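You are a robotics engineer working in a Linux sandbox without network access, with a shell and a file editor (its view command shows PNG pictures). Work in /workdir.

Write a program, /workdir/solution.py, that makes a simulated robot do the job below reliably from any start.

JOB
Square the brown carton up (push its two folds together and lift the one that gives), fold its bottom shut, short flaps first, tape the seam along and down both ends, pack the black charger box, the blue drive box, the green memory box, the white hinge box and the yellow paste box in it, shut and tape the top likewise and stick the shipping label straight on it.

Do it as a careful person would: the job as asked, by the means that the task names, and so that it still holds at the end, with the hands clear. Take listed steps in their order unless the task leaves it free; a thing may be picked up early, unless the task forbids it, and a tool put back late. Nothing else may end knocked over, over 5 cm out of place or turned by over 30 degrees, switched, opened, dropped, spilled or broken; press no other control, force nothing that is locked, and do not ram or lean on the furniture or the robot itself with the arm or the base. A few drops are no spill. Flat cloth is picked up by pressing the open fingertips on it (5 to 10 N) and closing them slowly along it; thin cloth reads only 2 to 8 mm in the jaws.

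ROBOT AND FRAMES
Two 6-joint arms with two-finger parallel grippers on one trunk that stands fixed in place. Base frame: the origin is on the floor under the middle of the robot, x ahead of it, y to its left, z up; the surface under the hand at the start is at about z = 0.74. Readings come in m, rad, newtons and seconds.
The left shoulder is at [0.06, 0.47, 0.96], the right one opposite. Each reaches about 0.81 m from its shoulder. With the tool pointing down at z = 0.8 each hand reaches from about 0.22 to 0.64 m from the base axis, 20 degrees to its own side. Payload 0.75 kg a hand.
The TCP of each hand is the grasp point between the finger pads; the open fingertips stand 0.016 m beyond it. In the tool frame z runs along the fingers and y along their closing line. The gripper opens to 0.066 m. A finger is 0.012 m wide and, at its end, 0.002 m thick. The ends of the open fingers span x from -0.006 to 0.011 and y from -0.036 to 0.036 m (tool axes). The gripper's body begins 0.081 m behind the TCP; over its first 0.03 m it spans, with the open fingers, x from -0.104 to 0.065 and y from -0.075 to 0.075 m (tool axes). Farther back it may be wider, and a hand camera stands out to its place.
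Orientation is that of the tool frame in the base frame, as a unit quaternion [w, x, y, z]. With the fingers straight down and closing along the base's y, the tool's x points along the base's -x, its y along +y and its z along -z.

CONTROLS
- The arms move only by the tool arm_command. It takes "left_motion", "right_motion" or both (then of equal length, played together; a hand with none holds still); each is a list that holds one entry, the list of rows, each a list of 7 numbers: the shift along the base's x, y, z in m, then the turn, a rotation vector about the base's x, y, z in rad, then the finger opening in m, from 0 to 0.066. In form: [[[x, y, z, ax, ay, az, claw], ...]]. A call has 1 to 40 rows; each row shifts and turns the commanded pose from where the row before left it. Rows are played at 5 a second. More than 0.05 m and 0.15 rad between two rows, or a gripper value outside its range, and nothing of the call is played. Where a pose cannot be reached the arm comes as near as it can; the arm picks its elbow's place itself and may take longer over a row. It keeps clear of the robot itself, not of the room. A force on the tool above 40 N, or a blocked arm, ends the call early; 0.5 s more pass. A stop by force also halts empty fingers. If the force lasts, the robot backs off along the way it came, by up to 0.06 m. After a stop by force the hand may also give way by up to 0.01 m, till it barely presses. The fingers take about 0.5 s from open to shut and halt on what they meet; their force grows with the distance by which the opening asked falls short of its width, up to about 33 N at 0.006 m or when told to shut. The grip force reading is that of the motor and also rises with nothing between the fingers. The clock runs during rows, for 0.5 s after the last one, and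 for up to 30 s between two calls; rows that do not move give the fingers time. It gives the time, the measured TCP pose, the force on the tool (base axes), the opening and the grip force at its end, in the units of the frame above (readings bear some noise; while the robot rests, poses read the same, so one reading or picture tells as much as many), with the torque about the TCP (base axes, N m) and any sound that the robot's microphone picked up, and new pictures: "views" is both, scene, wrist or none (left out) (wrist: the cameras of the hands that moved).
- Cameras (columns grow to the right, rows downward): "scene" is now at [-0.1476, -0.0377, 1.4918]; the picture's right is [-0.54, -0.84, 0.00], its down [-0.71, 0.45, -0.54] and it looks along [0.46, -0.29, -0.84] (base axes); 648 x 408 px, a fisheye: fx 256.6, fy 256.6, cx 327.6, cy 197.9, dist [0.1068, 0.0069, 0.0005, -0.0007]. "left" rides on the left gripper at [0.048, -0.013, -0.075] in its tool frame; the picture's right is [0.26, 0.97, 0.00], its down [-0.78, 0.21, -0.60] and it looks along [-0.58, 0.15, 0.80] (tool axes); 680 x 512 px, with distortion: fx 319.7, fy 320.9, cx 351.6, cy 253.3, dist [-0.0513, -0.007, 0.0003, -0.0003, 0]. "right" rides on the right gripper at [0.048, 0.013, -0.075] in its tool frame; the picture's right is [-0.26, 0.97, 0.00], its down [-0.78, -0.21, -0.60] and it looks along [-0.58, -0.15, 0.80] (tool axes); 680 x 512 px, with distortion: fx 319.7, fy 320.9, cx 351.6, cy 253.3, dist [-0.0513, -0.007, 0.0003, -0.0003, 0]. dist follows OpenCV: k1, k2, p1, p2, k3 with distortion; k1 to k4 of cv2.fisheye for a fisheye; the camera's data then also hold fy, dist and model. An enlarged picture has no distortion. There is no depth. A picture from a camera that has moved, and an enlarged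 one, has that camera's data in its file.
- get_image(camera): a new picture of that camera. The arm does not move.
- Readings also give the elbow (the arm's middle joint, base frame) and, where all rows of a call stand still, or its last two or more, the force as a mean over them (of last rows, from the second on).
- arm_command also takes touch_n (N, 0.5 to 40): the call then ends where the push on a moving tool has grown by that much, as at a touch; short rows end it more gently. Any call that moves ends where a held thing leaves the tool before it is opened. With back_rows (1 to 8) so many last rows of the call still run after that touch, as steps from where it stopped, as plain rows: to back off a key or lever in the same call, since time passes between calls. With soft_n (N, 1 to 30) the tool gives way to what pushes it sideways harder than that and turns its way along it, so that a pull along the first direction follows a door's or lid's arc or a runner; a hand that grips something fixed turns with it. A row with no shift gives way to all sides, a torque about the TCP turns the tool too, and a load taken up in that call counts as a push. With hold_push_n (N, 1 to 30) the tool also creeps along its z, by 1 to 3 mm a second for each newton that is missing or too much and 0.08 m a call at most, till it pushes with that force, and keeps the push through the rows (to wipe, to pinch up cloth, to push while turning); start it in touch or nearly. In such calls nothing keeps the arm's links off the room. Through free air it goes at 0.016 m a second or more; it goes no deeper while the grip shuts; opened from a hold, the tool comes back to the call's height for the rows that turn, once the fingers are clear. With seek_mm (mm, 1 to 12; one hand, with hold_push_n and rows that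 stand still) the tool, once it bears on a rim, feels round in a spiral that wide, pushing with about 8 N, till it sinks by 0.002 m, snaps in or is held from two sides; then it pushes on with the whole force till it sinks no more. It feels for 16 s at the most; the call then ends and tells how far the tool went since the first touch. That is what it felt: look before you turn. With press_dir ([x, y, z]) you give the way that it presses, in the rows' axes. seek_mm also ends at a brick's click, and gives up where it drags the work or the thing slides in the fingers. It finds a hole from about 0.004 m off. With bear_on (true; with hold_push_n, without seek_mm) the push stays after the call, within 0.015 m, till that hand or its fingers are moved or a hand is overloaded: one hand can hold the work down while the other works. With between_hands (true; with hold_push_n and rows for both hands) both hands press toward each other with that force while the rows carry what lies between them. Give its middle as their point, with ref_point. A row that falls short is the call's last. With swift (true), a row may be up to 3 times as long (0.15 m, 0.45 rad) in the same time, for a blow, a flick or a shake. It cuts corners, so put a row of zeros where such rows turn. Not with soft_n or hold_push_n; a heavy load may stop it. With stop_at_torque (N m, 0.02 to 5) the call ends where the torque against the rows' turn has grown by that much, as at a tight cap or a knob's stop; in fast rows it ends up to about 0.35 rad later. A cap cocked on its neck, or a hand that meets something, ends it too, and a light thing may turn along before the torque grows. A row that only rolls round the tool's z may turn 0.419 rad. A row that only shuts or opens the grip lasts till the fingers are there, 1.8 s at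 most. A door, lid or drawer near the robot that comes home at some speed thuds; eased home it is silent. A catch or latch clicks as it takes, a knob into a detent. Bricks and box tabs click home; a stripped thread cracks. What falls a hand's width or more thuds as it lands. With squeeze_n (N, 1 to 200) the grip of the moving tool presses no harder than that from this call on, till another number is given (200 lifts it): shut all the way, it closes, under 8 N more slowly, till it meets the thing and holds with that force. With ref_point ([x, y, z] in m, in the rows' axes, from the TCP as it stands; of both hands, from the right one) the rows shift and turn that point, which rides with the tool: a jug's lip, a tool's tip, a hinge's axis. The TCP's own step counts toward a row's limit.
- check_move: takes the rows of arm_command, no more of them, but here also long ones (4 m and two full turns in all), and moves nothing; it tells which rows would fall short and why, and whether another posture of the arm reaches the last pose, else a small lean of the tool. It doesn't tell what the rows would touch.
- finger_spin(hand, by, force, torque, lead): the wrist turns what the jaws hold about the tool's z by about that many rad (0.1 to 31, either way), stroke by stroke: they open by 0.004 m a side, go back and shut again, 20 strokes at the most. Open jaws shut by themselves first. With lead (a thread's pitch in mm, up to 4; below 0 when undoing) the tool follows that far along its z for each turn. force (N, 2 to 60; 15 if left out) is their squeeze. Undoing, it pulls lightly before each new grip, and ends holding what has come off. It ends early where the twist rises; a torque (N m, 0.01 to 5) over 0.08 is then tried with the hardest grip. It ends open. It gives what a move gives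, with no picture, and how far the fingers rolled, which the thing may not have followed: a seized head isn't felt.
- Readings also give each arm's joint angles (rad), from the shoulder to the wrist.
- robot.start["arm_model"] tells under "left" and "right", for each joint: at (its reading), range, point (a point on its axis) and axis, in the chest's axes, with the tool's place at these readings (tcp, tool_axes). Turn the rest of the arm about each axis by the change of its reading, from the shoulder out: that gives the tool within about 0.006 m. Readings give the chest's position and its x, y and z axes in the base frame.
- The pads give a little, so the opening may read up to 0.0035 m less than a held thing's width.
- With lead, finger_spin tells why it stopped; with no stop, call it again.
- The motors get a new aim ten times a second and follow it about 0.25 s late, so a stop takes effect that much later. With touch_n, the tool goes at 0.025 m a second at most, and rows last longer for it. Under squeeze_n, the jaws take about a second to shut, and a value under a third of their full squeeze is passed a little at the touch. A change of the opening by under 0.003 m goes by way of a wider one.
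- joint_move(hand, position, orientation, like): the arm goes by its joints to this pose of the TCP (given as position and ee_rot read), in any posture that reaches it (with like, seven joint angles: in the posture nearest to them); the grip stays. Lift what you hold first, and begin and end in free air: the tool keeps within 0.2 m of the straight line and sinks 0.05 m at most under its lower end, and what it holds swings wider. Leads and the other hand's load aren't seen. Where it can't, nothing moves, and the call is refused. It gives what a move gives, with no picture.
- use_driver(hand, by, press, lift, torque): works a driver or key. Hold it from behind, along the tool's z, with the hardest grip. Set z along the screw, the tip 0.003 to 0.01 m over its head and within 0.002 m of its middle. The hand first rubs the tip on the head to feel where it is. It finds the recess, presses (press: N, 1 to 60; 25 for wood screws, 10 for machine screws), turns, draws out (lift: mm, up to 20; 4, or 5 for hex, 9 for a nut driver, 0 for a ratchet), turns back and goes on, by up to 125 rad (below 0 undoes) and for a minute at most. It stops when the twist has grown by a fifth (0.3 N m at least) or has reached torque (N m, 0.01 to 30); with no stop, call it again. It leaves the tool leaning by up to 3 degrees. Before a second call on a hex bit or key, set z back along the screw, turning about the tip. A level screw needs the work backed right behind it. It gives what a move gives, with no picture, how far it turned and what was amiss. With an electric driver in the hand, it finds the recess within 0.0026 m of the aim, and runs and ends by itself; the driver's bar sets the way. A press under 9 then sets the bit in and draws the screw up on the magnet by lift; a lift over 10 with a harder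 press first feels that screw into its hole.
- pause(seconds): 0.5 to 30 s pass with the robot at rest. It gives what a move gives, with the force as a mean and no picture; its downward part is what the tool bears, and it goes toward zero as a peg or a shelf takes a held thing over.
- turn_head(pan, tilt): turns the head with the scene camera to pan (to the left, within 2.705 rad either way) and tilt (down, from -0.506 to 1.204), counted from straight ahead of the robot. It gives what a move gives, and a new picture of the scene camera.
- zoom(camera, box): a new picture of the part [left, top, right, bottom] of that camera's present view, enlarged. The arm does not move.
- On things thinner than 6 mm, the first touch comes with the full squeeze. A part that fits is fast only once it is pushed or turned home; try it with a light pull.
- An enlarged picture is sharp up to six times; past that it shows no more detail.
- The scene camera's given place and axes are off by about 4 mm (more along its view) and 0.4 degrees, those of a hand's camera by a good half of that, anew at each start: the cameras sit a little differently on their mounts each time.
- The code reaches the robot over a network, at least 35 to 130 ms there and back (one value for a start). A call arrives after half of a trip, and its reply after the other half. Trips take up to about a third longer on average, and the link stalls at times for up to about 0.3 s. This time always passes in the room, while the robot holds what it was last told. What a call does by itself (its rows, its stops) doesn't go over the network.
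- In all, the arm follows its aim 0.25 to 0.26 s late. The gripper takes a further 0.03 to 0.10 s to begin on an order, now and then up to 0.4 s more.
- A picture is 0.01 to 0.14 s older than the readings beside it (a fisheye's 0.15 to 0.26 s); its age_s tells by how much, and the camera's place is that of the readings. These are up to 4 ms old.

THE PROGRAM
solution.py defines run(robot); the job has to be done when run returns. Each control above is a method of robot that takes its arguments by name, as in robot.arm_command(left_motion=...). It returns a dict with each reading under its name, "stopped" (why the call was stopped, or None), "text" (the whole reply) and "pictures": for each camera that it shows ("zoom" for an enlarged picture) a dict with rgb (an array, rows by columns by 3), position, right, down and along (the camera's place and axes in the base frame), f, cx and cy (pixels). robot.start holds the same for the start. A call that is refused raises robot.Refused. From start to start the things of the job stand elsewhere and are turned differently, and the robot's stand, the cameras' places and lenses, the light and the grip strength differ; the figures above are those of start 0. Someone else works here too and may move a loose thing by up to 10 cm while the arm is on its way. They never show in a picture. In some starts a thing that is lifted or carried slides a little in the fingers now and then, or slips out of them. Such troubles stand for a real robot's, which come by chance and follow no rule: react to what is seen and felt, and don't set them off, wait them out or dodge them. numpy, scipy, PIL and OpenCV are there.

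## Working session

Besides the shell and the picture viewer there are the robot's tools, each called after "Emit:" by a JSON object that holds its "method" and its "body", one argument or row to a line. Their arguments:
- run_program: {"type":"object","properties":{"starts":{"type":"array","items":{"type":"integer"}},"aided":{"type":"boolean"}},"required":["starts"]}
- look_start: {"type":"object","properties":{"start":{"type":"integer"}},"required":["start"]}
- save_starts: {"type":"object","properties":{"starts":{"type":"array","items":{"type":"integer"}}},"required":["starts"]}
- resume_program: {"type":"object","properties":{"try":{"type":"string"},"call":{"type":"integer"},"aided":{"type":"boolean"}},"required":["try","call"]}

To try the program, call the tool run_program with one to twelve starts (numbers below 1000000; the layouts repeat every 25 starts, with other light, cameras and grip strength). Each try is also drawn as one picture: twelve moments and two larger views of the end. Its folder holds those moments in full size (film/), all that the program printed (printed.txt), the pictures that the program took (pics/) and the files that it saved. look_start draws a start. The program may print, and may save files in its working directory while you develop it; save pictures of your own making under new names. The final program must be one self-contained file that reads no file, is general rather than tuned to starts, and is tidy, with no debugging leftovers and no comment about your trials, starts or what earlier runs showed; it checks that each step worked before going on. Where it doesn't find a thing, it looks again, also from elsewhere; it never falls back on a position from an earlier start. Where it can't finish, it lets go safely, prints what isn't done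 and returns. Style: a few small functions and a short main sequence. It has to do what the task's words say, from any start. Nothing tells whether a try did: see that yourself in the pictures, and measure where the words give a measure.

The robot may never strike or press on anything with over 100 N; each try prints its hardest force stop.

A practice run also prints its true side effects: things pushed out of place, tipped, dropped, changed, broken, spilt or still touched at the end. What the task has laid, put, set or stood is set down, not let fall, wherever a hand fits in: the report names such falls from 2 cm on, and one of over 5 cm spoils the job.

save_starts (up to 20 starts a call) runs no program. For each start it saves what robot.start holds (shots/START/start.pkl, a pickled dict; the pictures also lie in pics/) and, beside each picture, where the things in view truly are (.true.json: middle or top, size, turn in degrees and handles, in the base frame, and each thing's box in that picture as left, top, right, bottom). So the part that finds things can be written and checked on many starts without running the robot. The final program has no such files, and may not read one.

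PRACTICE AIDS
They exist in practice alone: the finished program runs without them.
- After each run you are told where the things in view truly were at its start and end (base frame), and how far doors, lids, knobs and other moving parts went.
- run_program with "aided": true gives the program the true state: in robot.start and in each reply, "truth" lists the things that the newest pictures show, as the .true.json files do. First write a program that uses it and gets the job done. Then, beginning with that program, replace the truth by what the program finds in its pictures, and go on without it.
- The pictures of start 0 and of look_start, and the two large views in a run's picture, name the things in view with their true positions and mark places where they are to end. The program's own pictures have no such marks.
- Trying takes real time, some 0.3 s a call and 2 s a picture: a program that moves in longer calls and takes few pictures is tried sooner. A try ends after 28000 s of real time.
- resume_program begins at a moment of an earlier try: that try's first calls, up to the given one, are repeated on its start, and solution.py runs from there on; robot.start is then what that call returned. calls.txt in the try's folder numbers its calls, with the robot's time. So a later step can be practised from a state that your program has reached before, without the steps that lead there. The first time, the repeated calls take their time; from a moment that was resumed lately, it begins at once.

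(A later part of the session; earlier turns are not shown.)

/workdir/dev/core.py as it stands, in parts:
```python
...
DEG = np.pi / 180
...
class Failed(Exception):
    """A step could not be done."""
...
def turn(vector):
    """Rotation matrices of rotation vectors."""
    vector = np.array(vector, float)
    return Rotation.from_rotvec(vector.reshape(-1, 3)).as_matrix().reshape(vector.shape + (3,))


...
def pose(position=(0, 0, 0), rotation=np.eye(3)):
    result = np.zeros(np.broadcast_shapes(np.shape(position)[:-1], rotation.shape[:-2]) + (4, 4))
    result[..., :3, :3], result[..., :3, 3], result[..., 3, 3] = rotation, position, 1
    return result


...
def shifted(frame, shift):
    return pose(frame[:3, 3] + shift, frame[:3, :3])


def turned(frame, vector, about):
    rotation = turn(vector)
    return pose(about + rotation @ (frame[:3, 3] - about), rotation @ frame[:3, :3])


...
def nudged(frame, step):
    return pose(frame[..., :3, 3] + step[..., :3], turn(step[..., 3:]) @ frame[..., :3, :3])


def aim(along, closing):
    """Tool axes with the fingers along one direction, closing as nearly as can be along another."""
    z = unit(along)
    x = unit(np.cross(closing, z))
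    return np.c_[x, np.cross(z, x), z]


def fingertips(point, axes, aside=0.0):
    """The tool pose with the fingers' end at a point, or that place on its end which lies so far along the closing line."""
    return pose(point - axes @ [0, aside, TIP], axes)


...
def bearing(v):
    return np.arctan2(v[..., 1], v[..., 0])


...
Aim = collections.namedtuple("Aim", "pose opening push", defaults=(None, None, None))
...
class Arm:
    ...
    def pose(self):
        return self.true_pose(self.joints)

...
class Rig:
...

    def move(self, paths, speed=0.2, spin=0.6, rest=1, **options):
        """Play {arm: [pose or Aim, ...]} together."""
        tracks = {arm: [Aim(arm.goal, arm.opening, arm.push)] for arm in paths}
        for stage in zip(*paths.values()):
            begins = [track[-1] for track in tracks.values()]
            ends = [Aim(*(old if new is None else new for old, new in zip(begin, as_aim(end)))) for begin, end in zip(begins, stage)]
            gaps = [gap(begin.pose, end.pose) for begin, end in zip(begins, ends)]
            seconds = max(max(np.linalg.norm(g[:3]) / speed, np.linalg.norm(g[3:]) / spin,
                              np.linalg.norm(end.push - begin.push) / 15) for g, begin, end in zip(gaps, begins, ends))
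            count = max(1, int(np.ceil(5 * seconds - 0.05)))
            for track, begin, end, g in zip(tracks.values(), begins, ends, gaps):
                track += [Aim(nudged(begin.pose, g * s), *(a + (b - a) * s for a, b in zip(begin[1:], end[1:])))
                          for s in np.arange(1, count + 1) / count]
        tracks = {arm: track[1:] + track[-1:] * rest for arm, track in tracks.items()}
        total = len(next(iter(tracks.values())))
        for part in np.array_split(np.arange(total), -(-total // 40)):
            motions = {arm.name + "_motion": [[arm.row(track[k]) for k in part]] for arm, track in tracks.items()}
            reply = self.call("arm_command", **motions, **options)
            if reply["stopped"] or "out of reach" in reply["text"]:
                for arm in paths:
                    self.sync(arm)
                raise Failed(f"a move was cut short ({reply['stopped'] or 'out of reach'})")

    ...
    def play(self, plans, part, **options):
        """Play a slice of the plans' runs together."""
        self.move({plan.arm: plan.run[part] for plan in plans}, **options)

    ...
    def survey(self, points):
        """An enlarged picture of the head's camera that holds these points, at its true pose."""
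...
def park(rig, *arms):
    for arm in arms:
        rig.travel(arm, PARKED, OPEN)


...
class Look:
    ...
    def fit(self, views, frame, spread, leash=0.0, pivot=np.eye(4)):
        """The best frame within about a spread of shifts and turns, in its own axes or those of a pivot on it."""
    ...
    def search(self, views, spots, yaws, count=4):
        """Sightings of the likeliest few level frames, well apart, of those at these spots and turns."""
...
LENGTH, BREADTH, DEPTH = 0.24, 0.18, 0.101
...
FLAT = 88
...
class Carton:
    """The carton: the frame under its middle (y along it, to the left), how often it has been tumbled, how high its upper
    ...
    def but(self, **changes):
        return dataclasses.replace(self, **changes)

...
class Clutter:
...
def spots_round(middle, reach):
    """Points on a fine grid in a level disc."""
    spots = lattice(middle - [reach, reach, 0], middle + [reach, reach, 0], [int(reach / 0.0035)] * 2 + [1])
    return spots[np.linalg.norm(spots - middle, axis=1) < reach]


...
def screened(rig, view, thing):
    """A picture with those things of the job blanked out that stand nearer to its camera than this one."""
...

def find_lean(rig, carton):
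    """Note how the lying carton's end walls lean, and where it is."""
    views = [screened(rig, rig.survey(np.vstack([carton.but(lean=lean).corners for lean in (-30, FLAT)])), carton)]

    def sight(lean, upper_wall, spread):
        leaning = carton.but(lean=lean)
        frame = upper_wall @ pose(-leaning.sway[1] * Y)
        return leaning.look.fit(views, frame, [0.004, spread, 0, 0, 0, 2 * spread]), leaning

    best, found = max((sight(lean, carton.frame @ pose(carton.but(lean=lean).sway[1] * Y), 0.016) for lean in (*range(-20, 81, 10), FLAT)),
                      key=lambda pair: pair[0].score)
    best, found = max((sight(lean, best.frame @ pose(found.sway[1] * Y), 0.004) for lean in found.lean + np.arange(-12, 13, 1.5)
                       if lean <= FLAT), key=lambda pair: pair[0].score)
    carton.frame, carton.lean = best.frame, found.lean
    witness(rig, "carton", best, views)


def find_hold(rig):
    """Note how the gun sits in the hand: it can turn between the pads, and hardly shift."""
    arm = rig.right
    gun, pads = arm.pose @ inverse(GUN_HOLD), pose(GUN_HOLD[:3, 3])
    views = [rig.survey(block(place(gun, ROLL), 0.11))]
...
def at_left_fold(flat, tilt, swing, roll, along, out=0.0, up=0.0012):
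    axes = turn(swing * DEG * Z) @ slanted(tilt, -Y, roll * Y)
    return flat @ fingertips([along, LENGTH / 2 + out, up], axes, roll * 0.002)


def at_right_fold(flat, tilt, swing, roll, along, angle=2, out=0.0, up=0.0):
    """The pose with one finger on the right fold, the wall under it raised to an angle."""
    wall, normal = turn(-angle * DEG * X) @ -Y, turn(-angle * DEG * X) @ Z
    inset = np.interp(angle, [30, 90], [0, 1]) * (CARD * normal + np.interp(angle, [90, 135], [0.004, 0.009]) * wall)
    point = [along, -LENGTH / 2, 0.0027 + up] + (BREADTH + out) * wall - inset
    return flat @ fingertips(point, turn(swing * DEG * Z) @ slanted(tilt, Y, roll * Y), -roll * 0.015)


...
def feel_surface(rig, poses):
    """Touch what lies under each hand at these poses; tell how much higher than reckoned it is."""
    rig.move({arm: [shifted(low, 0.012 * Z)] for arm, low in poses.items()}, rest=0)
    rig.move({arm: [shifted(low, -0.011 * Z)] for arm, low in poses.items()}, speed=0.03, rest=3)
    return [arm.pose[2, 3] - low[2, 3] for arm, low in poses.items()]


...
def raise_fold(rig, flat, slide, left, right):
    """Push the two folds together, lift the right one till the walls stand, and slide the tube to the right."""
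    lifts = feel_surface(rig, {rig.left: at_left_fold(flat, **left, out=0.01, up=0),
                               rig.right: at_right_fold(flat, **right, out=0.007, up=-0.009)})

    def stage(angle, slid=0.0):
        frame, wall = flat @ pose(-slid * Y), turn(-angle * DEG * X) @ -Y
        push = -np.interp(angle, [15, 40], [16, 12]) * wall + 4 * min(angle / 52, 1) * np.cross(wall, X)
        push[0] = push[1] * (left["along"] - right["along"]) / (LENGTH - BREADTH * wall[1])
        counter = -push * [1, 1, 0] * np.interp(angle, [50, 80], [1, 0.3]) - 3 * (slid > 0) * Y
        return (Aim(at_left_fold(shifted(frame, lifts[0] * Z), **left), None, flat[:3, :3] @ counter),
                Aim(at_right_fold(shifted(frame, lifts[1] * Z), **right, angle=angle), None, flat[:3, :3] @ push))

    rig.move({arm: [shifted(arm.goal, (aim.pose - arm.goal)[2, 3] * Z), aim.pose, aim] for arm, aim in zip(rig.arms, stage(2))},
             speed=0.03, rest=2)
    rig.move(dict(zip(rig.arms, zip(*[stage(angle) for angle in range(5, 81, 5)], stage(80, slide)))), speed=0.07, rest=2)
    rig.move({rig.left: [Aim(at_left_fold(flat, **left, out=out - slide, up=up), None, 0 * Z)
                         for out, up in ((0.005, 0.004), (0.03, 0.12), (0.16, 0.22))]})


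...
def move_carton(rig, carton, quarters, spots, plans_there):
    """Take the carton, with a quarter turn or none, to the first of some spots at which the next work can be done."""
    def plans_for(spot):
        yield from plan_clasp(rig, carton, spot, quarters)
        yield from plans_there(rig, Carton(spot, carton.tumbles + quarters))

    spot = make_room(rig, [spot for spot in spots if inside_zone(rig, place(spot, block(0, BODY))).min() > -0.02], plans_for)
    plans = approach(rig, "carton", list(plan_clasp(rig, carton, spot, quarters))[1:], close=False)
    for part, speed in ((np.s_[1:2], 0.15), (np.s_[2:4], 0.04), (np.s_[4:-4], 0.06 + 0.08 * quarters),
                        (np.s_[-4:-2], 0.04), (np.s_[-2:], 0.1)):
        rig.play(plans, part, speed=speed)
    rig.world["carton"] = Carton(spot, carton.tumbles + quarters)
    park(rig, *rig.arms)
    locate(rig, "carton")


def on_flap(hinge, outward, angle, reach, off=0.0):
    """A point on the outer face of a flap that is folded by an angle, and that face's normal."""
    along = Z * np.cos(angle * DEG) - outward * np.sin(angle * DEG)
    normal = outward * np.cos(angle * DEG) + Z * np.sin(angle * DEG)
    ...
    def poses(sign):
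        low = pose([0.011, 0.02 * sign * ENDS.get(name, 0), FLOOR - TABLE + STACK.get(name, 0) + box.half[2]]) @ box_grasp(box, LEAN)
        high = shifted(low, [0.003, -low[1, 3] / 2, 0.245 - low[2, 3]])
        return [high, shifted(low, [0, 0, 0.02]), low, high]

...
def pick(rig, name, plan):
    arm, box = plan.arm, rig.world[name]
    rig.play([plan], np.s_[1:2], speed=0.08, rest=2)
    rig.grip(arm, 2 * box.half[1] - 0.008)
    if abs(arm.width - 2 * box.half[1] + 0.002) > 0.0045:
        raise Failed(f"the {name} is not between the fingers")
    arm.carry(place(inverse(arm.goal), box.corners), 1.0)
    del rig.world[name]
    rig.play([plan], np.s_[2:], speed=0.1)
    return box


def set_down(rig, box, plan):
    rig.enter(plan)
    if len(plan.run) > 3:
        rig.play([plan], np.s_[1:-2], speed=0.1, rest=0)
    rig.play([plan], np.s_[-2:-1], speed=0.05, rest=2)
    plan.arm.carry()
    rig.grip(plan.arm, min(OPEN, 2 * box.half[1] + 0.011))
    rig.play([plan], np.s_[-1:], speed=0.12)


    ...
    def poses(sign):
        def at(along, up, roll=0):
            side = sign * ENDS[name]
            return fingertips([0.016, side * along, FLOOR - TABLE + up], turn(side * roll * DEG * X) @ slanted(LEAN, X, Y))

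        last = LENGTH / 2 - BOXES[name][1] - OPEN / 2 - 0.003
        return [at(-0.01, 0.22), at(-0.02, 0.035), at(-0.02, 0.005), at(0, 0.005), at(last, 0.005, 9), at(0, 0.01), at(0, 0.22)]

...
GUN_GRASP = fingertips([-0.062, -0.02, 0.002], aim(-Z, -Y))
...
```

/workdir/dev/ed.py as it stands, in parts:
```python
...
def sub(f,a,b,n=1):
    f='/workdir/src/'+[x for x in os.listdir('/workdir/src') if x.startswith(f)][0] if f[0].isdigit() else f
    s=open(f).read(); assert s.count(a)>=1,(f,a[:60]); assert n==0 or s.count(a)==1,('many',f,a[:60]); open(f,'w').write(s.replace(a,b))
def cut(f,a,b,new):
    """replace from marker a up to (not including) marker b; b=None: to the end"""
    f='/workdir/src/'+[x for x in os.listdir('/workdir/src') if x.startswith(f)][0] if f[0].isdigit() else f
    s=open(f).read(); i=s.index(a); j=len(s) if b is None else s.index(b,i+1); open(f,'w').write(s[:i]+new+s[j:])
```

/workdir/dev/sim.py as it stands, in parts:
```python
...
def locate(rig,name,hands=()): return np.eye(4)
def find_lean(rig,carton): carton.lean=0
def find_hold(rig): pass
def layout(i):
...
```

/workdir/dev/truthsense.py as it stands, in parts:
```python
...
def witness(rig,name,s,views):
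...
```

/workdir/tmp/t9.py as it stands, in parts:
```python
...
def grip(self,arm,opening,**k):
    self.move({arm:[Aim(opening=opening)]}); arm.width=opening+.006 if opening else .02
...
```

```bash
cd /workdir && cat src/70_tape.py src/75_label.py; cat dev/harness.py dev/truthsense.py dev/build.py dev/e.py dev/lg.sh
```

```text
# ---------------------------------------------------------------- taping

# The tool's pose on the lying gun's handle, and how far the gun then droops till its handle rests on the gripper.
GUN_GRASP = fingertips([-0.062, -0.02, 0.002], aim(-Z, -Y))
DROOP = 47 * DEG
GUN_HOLD = turned(GUN_GRASP, -DROOP * Y, GUN_GRASP[:3, 3])
WALL, TOP = BODY[1] + ROLLER_RADIUS, CARD + ROLLER_RADIUS
# The roller's way in the lid's frame: y, z, the gun's lean in degrees, and its push along y and z in newtons.
# Each stroke has the way to where the roller lands, and the way that it rolls from there.
UP_THE_END = ([(-0.19, -0.02, 30, 0, 0), (-0.155, -0.036, 38, 0, 0), (-WALL, -0.036, 38, 1, 0)],
              [(-WALL, -0.036, 38, 6, 0), (-WALL, 0.002, 38, 6, 2), (-WALL, 0.018, 36, 3, 2)])
ONTO_THE_TOP = ([(-0.133, 0.028, 34, 1, 1), (-0.102, 0.026, 32, 1, 0)],
                [(-0.102, TOP, 30, 1, -7), (-0.055, TOP, 22, 1, -7), (-0.055, TOP + 0.004, 22, 0, 0)])
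ALONG = ([(-0.035, TOP + 0.004, 18, 0, 0)],
         [(-0.035, TOP, 18, 1, -7), (0.0, TOP, 5, 1, -7), (0.06, TOP, -22, 1, -7), (0.116, TOP, -45, 1, -7),
          (0.124, TOP + 0.003, -50, 1, 0), (0.143, 0.012, -56, 1, 0), (0.145, -0.012, -60, 0, 0)])
DOWN_THE_END = ([(WALL, -0.014, -60, -1, 0)],
                [(WALL, -0.014, -60, -6.5, 0), (WALL, -0.046, -60, -6.5, -1), (0.143, -0.044, -57, 0, 0)])
CUT = [(0.147, -0.056, -46, 0, -1), (0.17, -0.052, -28, 1, 0), (0.185, 0.06, -28, 0, 0)]
STROKES = [stop for stroke in (UP_THE_END, ONTO_THE_TOP, ALONG, DOWN_THE_END) for part in stroke for stop in part] + CUT
# How far the gun turns between the pads per N m that pries them.
PRYING = 3 * DEG


def gun_pose(lid, y, z, lean):
    """The gun's frame with its roller over the seam, a little beyond its line as the gun slips only toward the robot."""
    return lid @ pose([0.003, y, z], turn(lean * DEG * X) @ np.c_[-Z, -Y, -X]) @ pose(-ROLLER)


def take_hold(arm, hold):
    """Note that the hand has the gun, with the tool at this pose in the gun's frame."""
    arm.hold = hold
    arm.carry(place(inverse(hold), GUN_OUTLINE), GUN_WEIGHT, place(inverse(hold), ROLL), place(inverse(hold), ROLLER))


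def take_gun(rig):
    locate(rig, "tape gun")
    arm, grasp = rig.right, rig.world["tape gun"].frame @ GUN_GRASP
    run = lambda twist: [shifted(grasp, up * Z) @ level(0, 0, 0, twist * DEG) for up in (0.1, 0, 0.22)]
    plans = approach(rig, "tape gun", [rig.plan(arm, run, 0.045, touch=("tape gun", "table"), twist=(0, 4, -4, 8, -8))])
    rig.play(plans, np.s_[1:2], speed=0.1, rest=2)
    rig.grip(arm, 0)
    if abs(arm.width - 0.02) > 0.006:
        raise Failed("the tape gun's handle is not between the fingers")
    take_hold(arm, GUN_HOLD)
    rig.gun_home = rig.world.pop("tape gun")
    rig.play(plans, np.s_[2:], speed=0.1, rest=3)


def put_gun_back(rig):
    """Set the gun's head on the table, and let the table turn it level between the fingers."""
    arm, home = rig.right, rig.gun_home.frame
    grip, foot = arm.hold[:3, 3], ROLLER * [1, 0, 0] + 0.01 * X

    def run(twist):
        lowered = [home @ level(0, 0, 0, twist * DEG) @ pose(foot + turn(droop * Y) @ (grip - foot), GUN_GRASP[:3, :3])
                   for droop in np.linspace(DROOP, 0, 7)]
        return [shifted(lowered[0], 0.06 * Z)] + lowered

    arm.carried, outline = arm.carried[:0], arm.carried
    plan = rig.plan(arm, run, 0.022, touch=("table",), twist=(0, 4, -4, 8, -8))
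    arm.carried = outline
    rig.enter(plan)
    rig.play([plan], np.s_[1:], speed=0.06, rest=2)
    arm.carry()
    rig.grip(arm, 0.045)
    rig.move({arm: [shifted(arm.goal, 0.12 * Z)]})
    rig.world["tape gun"] = rig.gun_home


def plan_over(rig, arm, carton, run, opening, **options):
    """A plan for work on the shut carton with the gun off the table."""
    with rig.supposing({"carton": carton.but(flaps=CARD), "tape gun": None}):
        return rig.plan(arm, run, opening, touch=("carton",), **options)


def plan_roller(rig, carton, way, **options):
    def aim_for(y, z, lean, *push):
        gun, push = gun_pose(carton.lid, y, z, lean), carton.lid[:3, :3] @ [0, *push]
        tool = gun @ rig.right.hold
        roller, roll = place(gun, [ROLLER, ROLL]) - tool[:3, 3]
        prying = (np.cross(roller, push) + np.cross(roll, GUN_WEIGHT * Z)) @ gun[:3, 2]
        return Aim(turned(tool, PRYING * prying * gun[:3, 2], tool[:3, 3]), None, push)

    return plan_over(rig, rig.right, carton, lambda: [aim_for(*stop) for stop in way], 0.022, beside=parked(rig.left), **options)


def plan_hold_shut(rig, carton, beside):
    """The left hand's open fingers come down on both long flaps."""
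    lid = carton.lid

    def run(tilt, along):
        at = lambda up, force: Aim(lid @ fingertips([0, along, up], slanted(tilt, -Y, X)), None, -force * Z)
        return [at(0.085, 0), at(0.05, 0), at(0.03, 6), at(0.005, 17), at(0.005, 0), at(0.06, 0)]

    return plan_over(rig, rig.left, carton, run, OPEN, beside=beside, tilt=(45, 38, 52), along=(0.06, 0.08))


def plan_hold_down(rig, carton, beside):
    """The left hand's shut fingers bear on the far flap, beside the gun's way."""
    lid = carton.lid

    def run(tilt, swing, across, along, roll):
        toward = heading((swing - 90) * DEG)
        axes = slanted(tilt, toward, np.cross(Z, toward)) @ turn(roll * DEG * Z)
        at = lambda up, force: Aim(lid @ fingertips([across, along, up], axes), None, -force * Z)
        return [at(0.05, 0), at(0.006, 0), at(0.005, 18), at(0.005, 0), at(0.05, 0)]

    return plan_over(rig, rig.left, carton, run, 0.0, beside=beside, tilt=(45, 35, 55), swing=(-30, -15, -45, -60, 0),
                     across=(0.055, 0.065, 0.075), along=(0.06, 0.08, 0.1), roll=(0, 90, -90))


def plan_taping(rig, carton):
    roller = plan_roller(rig, carton, STROKES)
    yield roller
    yield plan_hold_shut(rig, carton, roller._replace(postures=roller.postures[:15]))
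    yield plan_hold_down(rig, carton, roller._replace(postures=roller.postures[14:]))


def plan_closing(rig, carton):
    """All that the arms do to shut and tape the upper flaps."""
    yield from plan_long_flaps(rig, carton)
    yield from plan_short_flaps(rig, carton)
    take_hold(rig.right, GUN_HOLD)
    plans = list(plan_taping(rig, carton))
    rig.right.carry()
    yield from plans


def roll(rig, carton, way, speed):
    """Take the roller along a way, and tell what was heard."""
    rig.heard = ""
    rig.play([plan_roller(rig, carton, way, onward=True)], np.s_[:], speed=speed, spin=0.4)
    probe(rig, carton)
    return rig.heard


def lay_tape(rig, carton, stroke):
    """Press till the tape is heard to take, and roll on; tell whether it ran off the roll unbroken."""
    approach, way = stroke
    find_hold(rig)
    heard = roll(rig, carton, approach, 0.06)
    for share in (1, 1.2, 1.4):
        harder = [(y, z, lean, share * along, share * up) for y, z, lean, along, up in way]
        heard += roll(rig, carton, harder[:1], 0.03)
        if "rip" in heard:
            break
    rolled = roll(rig, carton, harder[1:], 0.04)
    return "rip" in heard and "rip" in rolled and "snap" not in heard + rolled


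def tape_seam(rig, carton):
    """Roll one strip up the right end wall, along the seam and down the left end wall, and cut it."""
    persist(rig, take_gun)
    first, shut, _ = plan_taping(rig, carton)
    rig.enter(first, shut)
    rig.play([shut], np.s_[1:4], speed=0.05, rest=2)
    carton.flaps = CARD
    locate(rig, "carton")
    laid = [lay_tape(rig, carton, stroke) for stroke in (UP_THE_END, ONTO_THE_TOP)]
    rig.play([shut], np.s_[4:], speed=0.1)
    down = plan_hold_down(rig, carton, plan_roller(rig, carton, STROKES[11:], onward=True))
    rig.enter(down)
    rig.play([down], np.s_[1:3], speed=0.05)
    locate(rig, "carton")
    laid += [lay_tape(rig, carton, stroke) for stroke in (ALONG, DOWN_THE_END)]
    roll(rig, carton, CUT, 0.07)
    note("laid", laid)
    rig.play([down], np.s_[3:], speed=0.1)
    put_gun_back(rig)
    park(rig, *rig.arms)
    locate(rig, "carton")
    locate(rig, "tape gun")


# ---------------------------------------------------------------- the label

PINCH = 0.014


def label_grasp(tilt, roll):
    """The tool's pose in the label's frame, whose x runs from the free end."""
    return fingertips([PINCH - LABEL[0], 0, 0], slanted(90 - tilt, X, roll * Z))


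def plan_peel(rig, label):
    def run(tilt, roll):
        grasp = label_grasp(tilt, roll)
        return [label @ shifted(grasp, shift) for shift in ([-0.04, 0, 0.035], [-0.022, 0, 0.002], 0 * Z, [-0.01, 0, 0.02], [0, 0, 0.06], [-0.01, 0, 0.14])]

    return rig.plan(rig.left, run, 0.022, touch=("label feeder",), tilt=(25, 32), roll=(1, -1))


def label_place(carton):
    """The label's frame on the near half of the top, as the board shows it."""
    return carton.lid @ level(-0.032, 0, CARD, -np.pi / 2)


def plan_lay(rig, carton, grasp):
    """The label's far end touches first; the hand then sinks on an arc about it, and at last slips out from under it."""
    free = 2 * LABEL[0] - PINCH

    def run():
        arc = [[free - np.sqrt(free ** 2 - min(up, 0.05) ** 2), 0, up] for up in (0.09, 0.05, 0.035, 0.02, 0.01, 0.0035)]
        away = [[0, 0, 0.008], [-0.03, 0, 0.008], [-0.06, 0, 0.07]]
        return [label_place(carton) @ shifted(grasp, shift) for shift in arc + away]

    return plan_over(rig, rig.left, carton, run, 0.01)


def plan_rub(rig, carton, opening, stops, **options):
    """The right hand's two fingertips go along the label: stops of (along, up, push)."""
    def run(tilt, end):
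        axes = level(0, 0, 0, end)[:3, :3] @ slanted(tilt, X, Y)
        return [Aim(label_place(carton) @ fingertips([along, 0, up], axes), None, -push * Z) for along, up, push in stops]

    return plan_over(rig, rig.right, carton, run, opening, tilt=(0, -15, 15, -30, 30), end=(0, np.pi), **options)


def peel_label(rig):
    """Pinch the label's free end and draw it up off the feeder; give the tool's pose in the label's frame."""
    locate(rig, "label feeder")
    (plan,) = approach(rig, "label feeder", [plan_peel(rig, rig.world["label feeder"].frame @ pose(LABEL_SEAT))], close=False)
    rig.play([plan], np.s_[1:3], speed=0.04, rest=2)
    rig.grip(rig.left, 0)
    rig.play([plan], np.s_[3:], speed=0.04)
    grasp = label_grasp(**plan.choice)
    rig.left.carry(place(inverse(grasp) @ turned(np.eye(4), 28 * DEG * Y, place(grasp, TIP * Z)), block(0, LABEL)))
    return grasp


def stick_label(rig, carton):
    grasp = persist(rig, peel_label)
    locate(rig, "carton")
    outline, rig.left.carried = rig.left.carried, rig.left.carried[:0]
    lay = plan_lay(rig, carton, grasp)
    rig.left.carried = outline
    rig.enter(lay)
    rig.left.carry()
    snap(rig, "label", block(carton.lid[:3, 3], [0.1, 0.12, 0.04]))
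    rig.play([lay], np.s_[1:6], speed=0.03)
    press = plan_rub(rig, carton, 0.04, [(0.035, 0.06, 0), (0.035, 0.002, 0), (0.035, 0, 5), (0.035, 0, 0), (0.035, 0.05, 0)])
    rig.enter(press)
    rig.play([press], np.s_[1:3], speed=0.05)
    rig.move({rig.left: [lay.run[6]._replace(opening=0.009)]}, speed=0.01, rest=3)
    rig.play([lay], np.s_[7:8], speed=0.02)
    rig.play([lay], np.s_[8:], speed=0.08)
    rig.play([press], np.s_[3:], speed=0.08)
    park(rig, rig.left)
    snap(rig, "label", block(carton.lid[:3, 3], [0.1, 0.12, 0.04]))


def rub_label(rig, carton):
    """Press the label on all over."""
    stops = [stop for along in (0.045, 0.015, -0.015, -0.045) for stop in ((along, 0.012, 0), (along, 0, 6), (along, 0.012, 0))]
    for opening in (0.062, 0.02):
        plan = plan_rub(rig, carton, opening, [(0.045, 0.04, 0)] + stops + [(-0.045, 0.04, 0)])
        rig.enter(plan)
        rig.play([plan], np.s_[1:], speed=0.05)
    park(rig, rig.right)
# ======== development harness ========
import re, pickle, os, sys, time, traceback
np.set_printoptions(precision=3, suppress=True, linewidth=200)
_LOG = None
_RIG = None
def note(*a):
    global _LOG
    if _LOG is None: _LOG = open('log.txt', 'a')
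    print('[%s]' % (getattr(_RIG, 'calls', '-')), *[round(x, 4) if isinstance(x, float) else x for x in a], file=_LOG, flush=True)
def keep(name, what):
    pickle.dump(freeze(what), open('%03d_%s.pkl' % (getattr(_RIG, 'calls', 0), name), 'wb'))
def freeze(o):
    import io
    class P(pickle.Pickler):
        def reducer_override(self, x):
            if isinstance(x, type) and x.__module__ == Rig.__module__: return (eval, ('__import__("builtins")._CLS[%r]' % x.__name__,))
            return NotImplemented
    b = io.BytesIO(); P(b).dump(o); return b.getvalue()
def thaw(path):
    import builtins
    builtins._CLS = globals()
    return pickle.loads(pickle.load(open(path, 'rb')))
_call = Rig.call
def _traced(self, control, **k):
    global _RIG
    _RIG = self
    r = _call(self, control, **k)
    self.calls = getattr(self, 'calls', 0) + 1
    if control in ('arm_command', 'pause', 'joint_move'):
        s = ''
        with open('raw.pkl','ab') as f: pickle.dump([(self.calls,a.name,a.command,a.reading,a.joints,a.force,r[a.name+'_wrist_torque'],r['stopped'],list(k)) for a in self.arms],f)
        for a in self.arms:
            if control != 'arm_command' or a.name + '_motion' in k:
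                g = gap(a.goal, a.pose)
                s += ' %s p%s e%s r%.1f F%s w%.1f %s' % (a.name[0].upper(), np.round(a.pose[:3, 3], 3), np.round(g[:3] * 1000).astype(int), np.linalg.norm(g[3:]) / DEG, np.round(a.force).astype(int), a.width * 1000, np.round(a.joints, 1) if control!='arm_command' or len(k[a.name+'_motion'][0])>14 else '')
        note('t%.0f' % r['t'], s, {x: y for x, y in k.items() if 'motion' not in x and control!='joint_move'} or '', *[l.replace('the force on the tool changed by as much as was asked','touch').replace('; the commanded pose now lies on the row\'s line, as far along as the tool got','')[:200] for l in r['text'].split('\n') if not re.match(r'(t:|left_|right_|chest|head|left joints|right joints|stops so far)',l)])
    if 'right_wrist_torque' in r: self.torque=np.array(r['right_wrist_torque'])
    if r.get('truth'): self.truth = {**getattr(self, 'truth', {}), **{t['name']: t for t in r['truth']}}; self.fresh = {t['name']: t for t in r['truth']}
    return r
Rig.call = _traced
def checkpoint(rig, name=''):
    robot = rig.robot
    rig.robot = None
    pickle.dump(freeze(rig), open('ck_%d.pkl' % rig.calls, 'wb'))
    rig.robot = robot
    note('CHECKPOINT', name, rig.calls)
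    if name: print('ck', name, rig.calls)
def restore(robot, run=None, call=None):
    """state of the earlier try whose readings match the resumed start"""
    global _RIG
    import glob
    rig = thaw('/workdir/runs/%s/ck_%d.pkl' % (run, call))
    rig.robot = robot
    _RIG = rig
    return rig
def angles(rig):
    return {''.join(w[0] for w in k[13:].split()): t['now'] for k, t in getattr(rig, 'fresh', {}).items() if 'now' in t}
def snap(rig, name, points=None, arm=None):
    v = rig.look(arm) if arm else rig.survey(points)
    cv2.imwrite('s%03d_%s.png' % (rig.calls, name), v.rgb[:, :, ::-1])
    c = getattr(rig, 'fresh', {}).get('brown carton')
    note('snap', name, c and (c['centre'], c['yaw'], c['tilt'], c['size']), angles(rig))
    keep(name, pack_view(v))
    return v

def seat(arm):
    s=-arm.side
    return pose([0.048,0.013*s,-0.075],Rotation.from_matrix(np.c_[[-0.26*s,0.97,0],[-0.78,-0.21*s,-0.6],[-0.58,-0.15*s,0.8]]).as_matrix())
def viewpose(arm,target,dist,axes):
    """TCP pose with these axes whose camera has the target in the picture's middle-top"""
    c=seat(arm); d=unit(c[:3,2]-0.15*c[:3,1])
    return pose(np.array(target)-axes@(c[:3,3]+dist*d),axes)
def wz(rig,arm,name,pts,v=None):
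    v=v or rig.look(arm); u=v.pixels(np.array(pts)).reshape(-1,2); m=(u.max(0)+u.min(0))/2; h=np.ptp(u,axis=0).max()/2
    z=View(rig.call('zoom',camera=arm.name,box=[int(max(0,m[0]-h)),int(max(0,m[1]-h)),int(min(680,m[0]+h)),int(min(512,m[1]+h))])['pictures']['zoom'])
    z.pose=v.pose@inverse(v.told)@z.told
    cv2.imwrite('s%03d_%s.png'%(rig.calls,name),z.rgb[:,:,::-1]); keep(name,z); return z

HALF=np.array([0.1235,0.0935,0.05])
def truebox(rig):
    """carton frame from truth: x to the left wall, z to the top, y to the back wall"""
    t=rig.truth; c=np.array(t['brown carton']['centre']); f=rig.fresh
    for k in ('left wall','right wall','back wall'):
        if 'brown carton '+k in f: z=-unit(f['brown carton '+k]['axis']); break
    else: z=None
    for k,s in (('front bottom flap',1),('back bottom flap',-1),('front top flap',-1),('back top flap',1)):
        if 'brown carton '+k in f: x=s*unit(f['brown carton '+k]['axis']); break
    else: x=None
    y=unit(np.cross(z,x)); x=np.cross(y,z)
    w=[f['brown carton '+k]['now'] for k in ('left wall','right wall') if 'brown carton '+k in f]+[180-f['brown carton back wall']['now'] for k in [0] if 'brown carton back wall' in f]
    a=np.mean(w)*DEG
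    B=pose(c+0.00175*y+0.09*(y*np.sin(a)-x*np.cos(a)),np.c_[x,y,z]); note('box',B[:3,3],x,z,a/DEG)
    return B,a
def trueflat(rig):
    t=rig.truth['brown carton']; return pose(np.r_[t['centre'][:2],TABLE],turn(Z*(t['yaw']+90)*DEG))
def truegun(rig,guess):
    """frame at the roller's middle from truth; guess = its rough pose"""
    g=getattr(rig,'fresh',{}).get('red tape gun')
    if not g: note('no gun truth'); return guess
    c=np.array(g['centre']); h=np.array(g['handles'][0])-c
    def res(v):
        M=turn(v)@guess[:3,:3]; w=np.hypot(*M[:2,0])
        return np.r_[(M@[-0.093,-0.017,0]-h)/0.001,(np.arccos(M[2,2])/DEG-g['tilt'])/0.5,w*wrap(bearing(M[:,0])-g['yaw']*DEG)/DEG/0.5,v/0.2]
    s=optimize.least_squares(res,np.zeros(3)); M=turn(s.x)@guess[:3,:3]
    out=pose(c+M@[0.139,-0.052,0],M); note('truegun',gap(guess,out)[:3]*1000,gap(guess,out)[3:]/DEG,s.fun[:5]); return out
def layout_truth(i):
    import json; d={}
    for c in ['scene','left','right']:
        for t in json.load(open(f'/workdir/shots/{i%25}/pics/000_{c}.true.json'))['things']: d[t['name']]=t
    return {**json.load(open('/workdir/dev/extra_truth.json'))[str(i%25)],**d}
def pack_view(v):
    d={k:x for k,x in v.__dict__.items() if k not in('rgb','tones','arm')}; d['arm']=v.arm and v.arm.name
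    d['jpg']=cv2.imencode('.jpg',v.rgb,[1,97])[1]; d['mask']=cv2.imencode('.png',np.isnan(v.tones[...,0]).astype(np.uint8))[1]; return d
def unpack_view(d,mask=True):
    v=View.__new__(View); v.__dict__.update(d); v.rgb=cv2.imdecode(d['jpg'],1)
    if mask: v.tones[cv2.imdecode(d['mask'],0)>0]=np.nan
    return v
def true_frame(rig,name,guess):
    f=getattr(rig,'fresh',{})
    if name in BOXES and name in f:
        t=f[name]; a=bearing(guess[:3,0]); return level(*t['centre'],a+wrap(t['yaw']*DEG-a,np.pi))
    if name=='tape gun' and 'red tape gun' in f: t=f['red tape gun']; return level(*t['centre'][:2],TABLE,t['yaw']*DEG)
    if name=='label feeder' and 'shipping label' in f: t=f['shipping label']; return level(*t['centre'],(t['yaw']+90)*DEG)@pose(-LABEL_SEAT)
    if name=='held gun' and 'red tape gun' in f: return truegun(rig,guess@pose(ROLLER))@pose(-ROLLER)
    if name=='carton' and 'brown carton' in f:
        c=rig.world['carton']; B,a=truebox(rig); y=unit(B[:3,0]*[1,1,0]); y*=np.sign(y@guess[:3,1]); F=level(B[0,3],B[1,3],TABLE,bearing(y)-np.pi/2)
        if c.tumbles==0: F=level(*f['brown carton']['centre'][:2],TABLE,bearing(y)-np.pi/2)
        return F
@contextlib.contextmanager
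def hush():
    global note; n=note; note=lambda *a:0
    try: yield
    finally: note=n
def witness(rig,name,s,views):
    with hush():
        try: F=true_frame(rig,name,s.frame)
        except Exception: F=None
    P=pose(ROLLER) if name=='held gun' else np.eye(4); old=rig.right.pose@inverse(rig.right.hold) if name=='held gun' else rig.world[name].frame
    fmt=lambda g:'%.0f %.0f %.0f %.1f'%(*g[:3]*1000,np.linalg.norm(g[3:])/DEG)
    note('SEE',name.split()[0],''.join(v.arm.name[0] if v.arm else 'h' for v in views),'%.2f %.2f'%s[:2],'moved',fmt(gap(old@P,s.frame@P)),'err',fmt(gap(F@P,s.frame@P)) if F is not None else '?',
         *(['lean',rig.world['carton'].lean,angles(rig)] if name=='carton' else []))
    rig.seen=getattr(rig,'seen',0)+1
    keep('see%d_%s'%(rig.seen,name.split()[0]),dict(name=name,s=s,views=[pack_view(v) for v in views],true=F,old=old,thing=rig.world.get(name) if name=='carton' else None,hold=getattr(rig.right,'hold',None)))
def probe(rig,c):
    R=rig.right; want=inverse(c.lid)@R.goal@inverse(R.hold)@pose(ROLLER); got=inverse(c.lid)@R.pose@inverse(R.hold)@pose(ROLLER)
    note('ROLL want',np.round(want[:3,3]*1000),'got',np.round(got[:3,3]*1000),'w%.1f'%(R.width*1000),'T%.2f'%(getattr(rig,'torque',Z)@c.lid[:3,0]),rig.heard.replace('heard: ',' ')[-40:])
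def job(rig,first=0,last=99):
    for k,(what,step,tries) in list(enumerate(steps()))[first:last]:
        note('STEP',k,what); rig.step=k
        persist(rig,lambda rig:step(rig,rig.world['carton']),tries=tries)
        c=rig.world['carton']; snap(rig,'step%02d'%k,c.corners); rig.step=k+1; checkpoint(rig)
def run(robot):
    try: main(robot); print('END')
    except Exception as e:
        note(traceback.format_exc()); print('ERR step',getattr(_RIG,'step',-1),'call',getattr(_RIG,'calls',0),str(e)[:100],[f.name for f in traceback.extract_tb(e.__traceback__)][-4:])
#!/usr/bin/env python3
"""build.py [exp.py] : concatenates src (+ harness + experiment) into solution.py"""
import sys,glob
s=''.join(open(f).read() for f in sorted(glob.glob('/workdir/src/*.py')))
open('/workdir/dev/core.py','w').write(s)
if len(sys.argv)>1:
    s+='\n\n'+open('/workdir/dev/harness.py').read()+'\n'+open('/workdir/dev/truthsense.py').read()+'\n\n'+open(sys.argv[1]).read()
compile(s,'solution.py','exec')
open('/workdir/solution.py','w').write(s)
def main(robot):
    rig=Rig(robot); rig.calls=0
    calibrate(rig); scan(rig); rig.step=0; checkpoint(rig)
    job(rig)
#!/bin/bash
# lg.sh run start from to : compact log between calls
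cd /workdir; awk -v a=${3:-0} -v b=${4:-9999} '{n=substr($1,2)+0} $1~/^\[[0-9]+\]/ && n>=a && n<=b' runs/$1_start$2/log.txt | grep -vE "\] (way|plan|box|CHECKPOINT|bundle|scan|snap) " | grep -E "${G:-.}" | sed -E "s/ \[[-0-9. ]{20,}\]//g; s/ r[0-9.]+ F/ F/g; s/\[ +/[/g; s/ +/ /g; s/([^0-9])0\./\1./g; s/'//g" | cut -c1-${W:-190}
```

```bash
cd /workdir && cat dev/ed.py && cat > tmp/p1.py <<'EOF'
import sys; sys.path.insert(0,'dev')
from ed import *
sub('20','''    def move(self, paths, speed=0.2, spin=0.6, rest=1, **options):
        """Play {arm: [pose or Aim, ...]} together."""
        tracks = {arm: [Aim(arm.goal, arm.opening, arm.push)] for arm in paths}
        for stage in zip(*paths.values()):''','''    def move(self, paths, speed=0.2, spin=0.6, rest=1, gently=False, **options):
        """Play {arm: [pose or Aim, ...]} together; gently, each stage ends at a creep."""
        tracks = {arm: [Aim(arm.goal, arm.opening, arm.push)] for arm in paths}
        for stage in zip(*paths.values()):''')
sub('20','''            for track, begin, end, g in zip(tracks.values(), begins, ends, gaps):
                track += [Aim(nudged(begin.pose, g * s), *(a + (b - a) * s for a, b in zip(begin[1:], end[1:])))
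                          for s in np.arange(1, count + 1) / count]''','''            shares = np.arange(1, count + 1) / count
            if gently:
                creep = 1 - np.array([0.01, 0.006, 0.0035, 0.0015, 0]) / max(0.012, *(np.linalg.norm(g[:3]) for g in gaps))
                shares = np.r_[shares[shares < creep[0]], creep]
            for track, begin, end, g in zip(tracks.values(), begins, ends, gaps):
                track += [Aim(nudged(begin.pose, g * s), *(a + (b - a) * s for a, b in zip(begin[1:], end[1:]))) for s in shares]''')
sub('60','''    rig.move({arm: [shifted(low, 0.012 * Z)] for arm, low in poses.items()}, rest=0)
    rig.move({arm: [shifted(low, -0.011 * Z)] for arm, low in poses.items()}, speed=0.03, rest=3)''','''    rig.move({arm: [shifted(low, 0.007 * Z)] for arm, low in poses.items()}, speed=0.12, rest=0, gently=True)
    rig.move({arm: [shifted(low, -0.008 * Z)] for arm, low in poses.items()}, speed=0.011, rest=2)''')
cut('60','''    def stage(angle, slid=0.0):''','''    rig.move({rig.left: [Aim(at_left_fold(flat, **left, out=out - slide''','''    def stage(angle, slid=0.0, bearing_down=12, shove=0):
        frame, wall = flat @ pose(-slid * Y), turn(-angle * DEG * X) @ -Y
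        push = -np.interp(angle, [15, 40], [16, bearing_down]) * wall + 4 * min(angle / 52, 1) * np.cross(wall, X)
        push[0] = push[1] * (left["along"] - right["along"]) / (LENGTH - BREADTH * wall[1])
        counter = -push * [1, 1, 0] * np.interp(angle, [50, 80], [1, 0.3]) - shove * Y
        return (Aim(at_left_fold(shifted(frame, lifts[0] * Z), **left), None, flat[:3, :3] @ counter),
                Aim(at_right_fold(shifted(frame, lifts[1] * Z), **right, angle=angle), None, flat[:3, :3] @ push))

    rig.move({arm: [shifted(arm.goal, (aim.pose - arm.goal)[2, 3] * Z), aim.pose, aim] for arm, aim in zip(rig.arms, stage(2))},
             speed=0.03, rest=2)
    sliding = [stage(80, 0, 3, 3), stage(80, 0.005, 3, 6), stage(80, slide, 3, 6), stage(80, slide, 3, 4), stage(80, slide)]
    rig.move(dict(zip(rig.arms, zip(*[stage(angle) for angle in range(5, 81, 5)], *sliding * (slide > 0)))), speed=0.06, rest=2)
''')
sub('60','''    rig.world["carton"] = Carton(spot, carton.tumbles + quarters)
    park(rig, *rig.arms)
    locate(rig, "carton")
''','''    rig.world["carton"] = Carton(spot, carton.tumbles + quarters)
    park(rig, *rig.arms)
    try:
        locate(rig, "carton")
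    except Failed:
        rig.world["carton"] = carton
        raise
''')
sub('60','''    find_lean(rig, carton)
    if abs(carton.lean) > 8:
        raise Failed("the carton does not stand square")''','''    find_lean(rig, carton)
    if carton.lean:
        raise Failed("the carton does not stand square")''')
cut('50','''def find_lean(''','''def find_hold''','''def find_lean(rig, carton):
    """Note whether the lying carton stands square, leans or is flat, and where it is."""
    views = [screened(rig, rig.survey(np.vstack([carton.but(lean=lean).corners for lean in (-30, FLAT)])), carton)]

    def sight(lean):
        look = carton.but(lean=lean).look
        seen = look.fit(views, carton.frame, [0.005, 0.016, 0, 0, 0, 0.05])
        if seen.share < 0.45:
            yaw = bearing(carton.frame[:3, 0])
            found = look.search(views, spots_round(carton.frame[:3, 3], 0.13), (yaw - 0.3, yaw + 0.3), 2)
            seen = max(seen, *found, key=lambda seen: seen.score)
        return seen, lean

    best = sight(0)
    if best[0].share < 0.45:
        best = max(best, *map(sight, (20, 40, 60, FLAT)), key=lambda pair: pair[0].score)
    carton.frame, carton.lean = best[0].frame, best[1]
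    witness(rig, "carton", best[0], views)


''')
sub('70','''GUN_GRASP = fingertips([-0.062, -0.02, 0.002], aim(-Z, -Y))
DROOP = 47 * DEG
GUN_HOLD = turned(GUN_GRASP, -DROOP * Y, GUN_GRASP[:3, 3])''','''GUN_GRASP = fingertips([-0.062, -0.015, 0.002], aim(-Z, -Y))
DROOP = 42 * DEG
GUN_HOLD = pose([-0.064, -0.014, 0.008], turn([5 * DEG, -DROOP, -1.3 * DEG]) @ GUN_GRASP[:3, :3])''')
sub('70','''rig.play(plans, np.s_[1:2], speed=0.1, rest=2)
    rig.grip(arm, 0)''','''rig.play(plans, np.s_[1:2], speed=0.1, rest=2, gently=True)
    rig.grip(arm, 0)''')
sub('65','''rig.play([plan], np.s_[1:2], speed=0.08, rest=2)''','''rig.play([plan], np.s_[1:2], speed=0.1, rest=2, gently=True)''')
sub('65','''rig.play([plan], np.s_[-2:-1], speed=0.05, rest=2)''','''rig.play([plan], np.s_[-2:-1], speed=0.06, rest=2, gently=True)''')
EOF
python3 tmp/p1.py && python3 dev/build.py dev/e.py && cat tmp/h2.py tmp/t9.py dev/sim.py dev/both.sh; ls runs/069_start3 | grep -E "see|ck" | tr '\n' ' '
```

```text
import os
os.chdir('/workdir')
def sub(f,a,b,n=1):
    f='/workdir/src/'+[x for x in os.listdir('/workdir/src') if x.startswith(f)][0] if f[0].isdigit() else f
    s=open(f).read(); assert s.count(a)>=1,(f,a[:60]); assert n==0 or s.count(a)==1,('many',f,a[:60]); open(f,'w').write(s.replace(a,b))
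def cut(f,a,b,new):
    """replace from marker a up to (not including) marker b; b=None: to the end"""
    f='/workdir/src/'+[x for x in os.listdir('/workdir/src') if x.startswith(f)][0] if f[0].isdigit() else f
    s=open(f).read(); i=s.index(a); j=len(s) if b is None else s.index(b,i+1); open(f,'w').write(s[:i]+new+s[j:])
import sys; sys.path.insert(0,'/workdir/dev')
from data import *
import dv
P=pose(GUN_HOLD[:3,3]); new=inverse(P@nudged(np.eye(4),np.r_[.001,-.005,.011,-5*DEG,-5*DEG,-.8*DEG])@inverse(P))@GUN_HOLD
print(new[:3,3],turn_vector(new[:3,:3]@GUN_GRASP[:3,:3].T)/DEG); dv.GUN_HOLD=new
NS=types.SimpleNamespace
for f in sorted(glob.glob('/workdir/runs/069*/*held*')):
    d=thaw(f); v=unpack_view(d['views'][0]); out=[]
    dv.witness=lambda r,n,s,vs:out.append(s); dv.take_hold=lambda *a:0
    find_hold(NS(right=NS(pose=d['old']@d['hold']),left=NS(shades=lambda:[]),survey=lambda p:v)); s=out[0]
    g=gap(np.eye(4),inverse(d['true']@pose(ROLLER))@s.frame@pose(ROLLER)); print(f[-26:],'%.2f %.2f'%s[:2],np.round(g[:3]*1000),np.round(g[3:]/DEG,1))
for f in sorted(glob.glob('/workdir/runs/069*/*see*carton*')):
    d=thaw(f); c=d['thing']
    if c.tumbles or c.lean==FLAT or len(d['views'])>1: continue
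    v=unpack_view(d['views'][0]); c.frame=c.frame@pose(c.sway[1]*Y); dv.screened=lambda r,v,c:v; t=time.time()
    find_lean(NS(survey=lambda p:v),c); print(f[-28:],c.lean,d['true'] is not None and np.round(gap(d['true'],c.frame)[:3]*1000),'%.1fs'%(time.time()-t))
import sys; sys.path.insert(0,'/workdir/dev')
import sim
from sim import *
sim.WHY=False
def grip(self,arm,opening,**k):
    self.move({arm:[Aim(opening=opening)]}); arm.width=opening+.006 if opening else .02
Rig.grip=grip
def rooms():
    r=' '.join('%.2f'%a[1] if a[0]=='room' else a[1][:3]+('!' if a[2] is None else '') if a[0]=='aside' else a[1] if a[0]=='route' else 'T(%s)'%a[1] if a[0]=='TROUBLE' else 'ROW'+a[3] for a in LOG if a[0] in('room','aside','TROUBLE','route','ROW')); LOG.clear(); return r
_ts=take_step
def ts(rig,name,plans,moved):
    LOG.append(('route',('d' if len(plans)==1 else 'c' if moved else 's')+plans[0].arm.name[0].upper())); _ts(rig,name,plans,moved)
sim.take_step=ts
for i in map(int,sys.argv[1:]):
    rig=layout(i); t=time.time(); out=[]
    try:
        for k,(what,step,tries) in enumerate(steps()):
            pickle.dump(freeze(rig.world),open(f'/workdir/tmp/dry/w{i}_{k}.pkl','wb'))
            step(rig,rig.world['carton']); r=rooms()
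            if r: out+=['%d:%s'%(k,r)]
    except Failed as e: out+=['%d:'%k,rooms(),'FAIL',str(e)]
    print(i,*out,'%.0fs robot %.0fs'%(time.time()-t,rig.t),flush=True)
"""offline kinematic stand-in: from sim import *; rig=layout(i)"""
import sys,glob,json,pickle,builtins,os,types,time
_src=''.join(open(f).read() for f in sorted(glob.glob('/workdir/src/*.py')))+open('/workdir/dev/harness.py').read()+open('/workdir/dev/truthsense.py').read()
exec(compile(_src,'core','exec'),globals())
LOG=[]
STARTS=[i for i in range(25) if i!=19]
def note(*a): LOG.append(a)
def keep(*a,**k): pass
snap=checkpoint=wz=probe=witness=stage=keep
def _fake(self,control,**k):
    self.calls=getattr(self,'calls',0)+1
    for a in self.arms:
        a.joints=a.plan; a.reading=a.command; a.width=a.opening
        if a.name+'_motion' in k: self.t=getattr(self,'t',0)+(0.2*len(k[a.name+'_motion'][0])+0.6)/sum('_motion' in x for x in k)
    return {'stopped':None,'text':''}
Rig.call=_fake
_row=Arm.row
def _checked(self,aim):
    before=self.plan; r=_row(self,aim); q,sp=self.posture(aim.pose,self.plan)
    m=min(15*sp,(q-self.limits[0]).min(),(self.limits[1]-q).min(),0.9-np.abs(q-before).max())
    if m<0.02: LOG.append(('ROW',self.name,round(m,2),sys._getframe(3).f_code.co_name))
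    return r
Arm.row=_checked
def locate(rig,name,hands=()): return np.eye(4)
def find_lean(rig,carton): carton.lean=0
def find_hold(rig): pass
def layout(i):
    rig=Rig(types.SimpleNamespace(start=pickle.load(open(f'/workdir/shots/{i}/start.pkl','rb'))))
    for a in rig.arms: a.plan=a.joints=PARKED.copy(); a.goal=a.command=a.reading=a.true_pose(a.plan)
    rig.world,rig.zone=thaw(f'/workdir/tmp/world{i}.pkl'); LOG.clear()
    return rig
_plan=Rig.plan
def _why(self,arm,make,opening,touch=(),beside=None,onward=False,**ch):
    p=_plan(self,arm,make,opening,touch,beside,onward,**ch); q=p.postures
    if not WHY: LOG[-1]=LOG[-1]+('',); return p
    R={'q%d'%(j+1):np.minimum(q[:,j]-arm.limits[0,j],arm.limits[1,j]-q[:,j])/0.25 for j in range(6)}
    R['sing']=(q[:,4]*np.sign(q[0,4])-0.1)/0.25
    R['jump']=np.r_[0.8-np.abs(np.diff(q,axis=0)).max(-1),1]/0.25
    poses=densified(np.array([[arm.goal]*onward+[a.pose for a in p.run if a.pose is not None]]))[0]
    R['reach']=(15*arm.solve(poses,q[0])[1]-0.05)/0.25
    links,body,ends=arm.outline(q,opening); n=len(q)
    for k,s in self.world.items():
        k2=k[:5]
        R['link/'+k2]=(s.distance(links).reshape(n,-1).min(1)-0.04)/0.025; R['body/'+k2]=s.distance(body).reshape(n,-1).min(1)/0.025
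        if k not in touch: R['end/'+k2]=s.distance(ends).reshape(n,-1).min(1)/0.025
    c=self.clearance(arm,q,opening,touch,beside)/0.025
    k=min(R,key=lambda k:R[k].min()); why='%s@%.0f%%'%(k,100*R[k].argmin()/len(R[k])) if R[k].min()<c+1e-6 else 'other'
    LOG[-1]=LOG[-1]+(why,); return p
WHY=True
Rig.plan=_why
_sweep=Rig.sweep
def _sw(self,points):
    s=_sweep(self,points); k=min((k for k in self.world if k not in('table','carton')),key=lambda k:self.world[k].distance(s.points).min())
    LOG.append(('plan','sweep','-',s.score,{},k[:5])); return s
Rig.sweep=_sw
def report(v=False,lim=.3):
    out=[]
    for a in LOG:
        if a[0]=='plan' and (v or a[3]<lim): out.append('%s %s %.2f %s %s'%(a[1].split('.')[0].replace('plan_',''),a[2][0],a[3],list(a[4].values()) if v else '',a[5] if a[3]<0.6 else ''))
        if a[0]=='way' and a[3]<0.01: out.append('way %s %d %.3f'%a[1:4])
        if a[0]=='ROW' and str(a[1:2]+a[3:]) not in out: out.append(str(a[1:2]+a[3:]))
    LOG.clear(); return out
def lenient():
    def enter(self,*plans):
        for p in plans:
            a=p.arm; a.plan=a.joints=p.postures[0]; a.goal=a.command=a.true_pose(a.plan); a.opening=p.opening
    Rig.enter=enter; Rig.travel=lambda self,a,q,o:(setattr(a,'plan',q),setattr(a,'goal',a.true_pose(q)))
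#!/bin/bash
# both.sh script.py : run over all layouts on two cores
cd /workdir; python3 $1 0 1 2 3 4 5 6 7 8 9 10 11 > tmp/o0 2>&1 & python3 $1 12 13 14 15 16 17 18 20 21 22 23 24 > tmp/o1 2>&1; wait; cat tmp/o0 tmp/o1 | cut -c1-${W:-260}
045_see1_carton.pkl 056_see2_carton.pkl 062_see3_carton.pkl 070_see4_carton.pkl 076_see5_carton.pkl 084_see6_carton.pkl 095_see7_carton.pkl 097_see8_tape.pkl 099_see9_tape.pkl 108_see10_carton.pkl 109_see11_held.pkl 115_see12_held.pkl 125_see13_carton.pkl 126_see14_held.pkl 133_see15_held.pkl 148_see16_carton.pkl 149_see17_tape.pkl 152_see18_blue.pkl 160_see19_blue.pkl 163_see20_black.pkl 171_see21_black.pkl 178_see22_carton.pkl ck_150.pkl ck_42.pkl ck_57.pkl ck_71.pkl ck_85.pkl ck_96.pkl 
```

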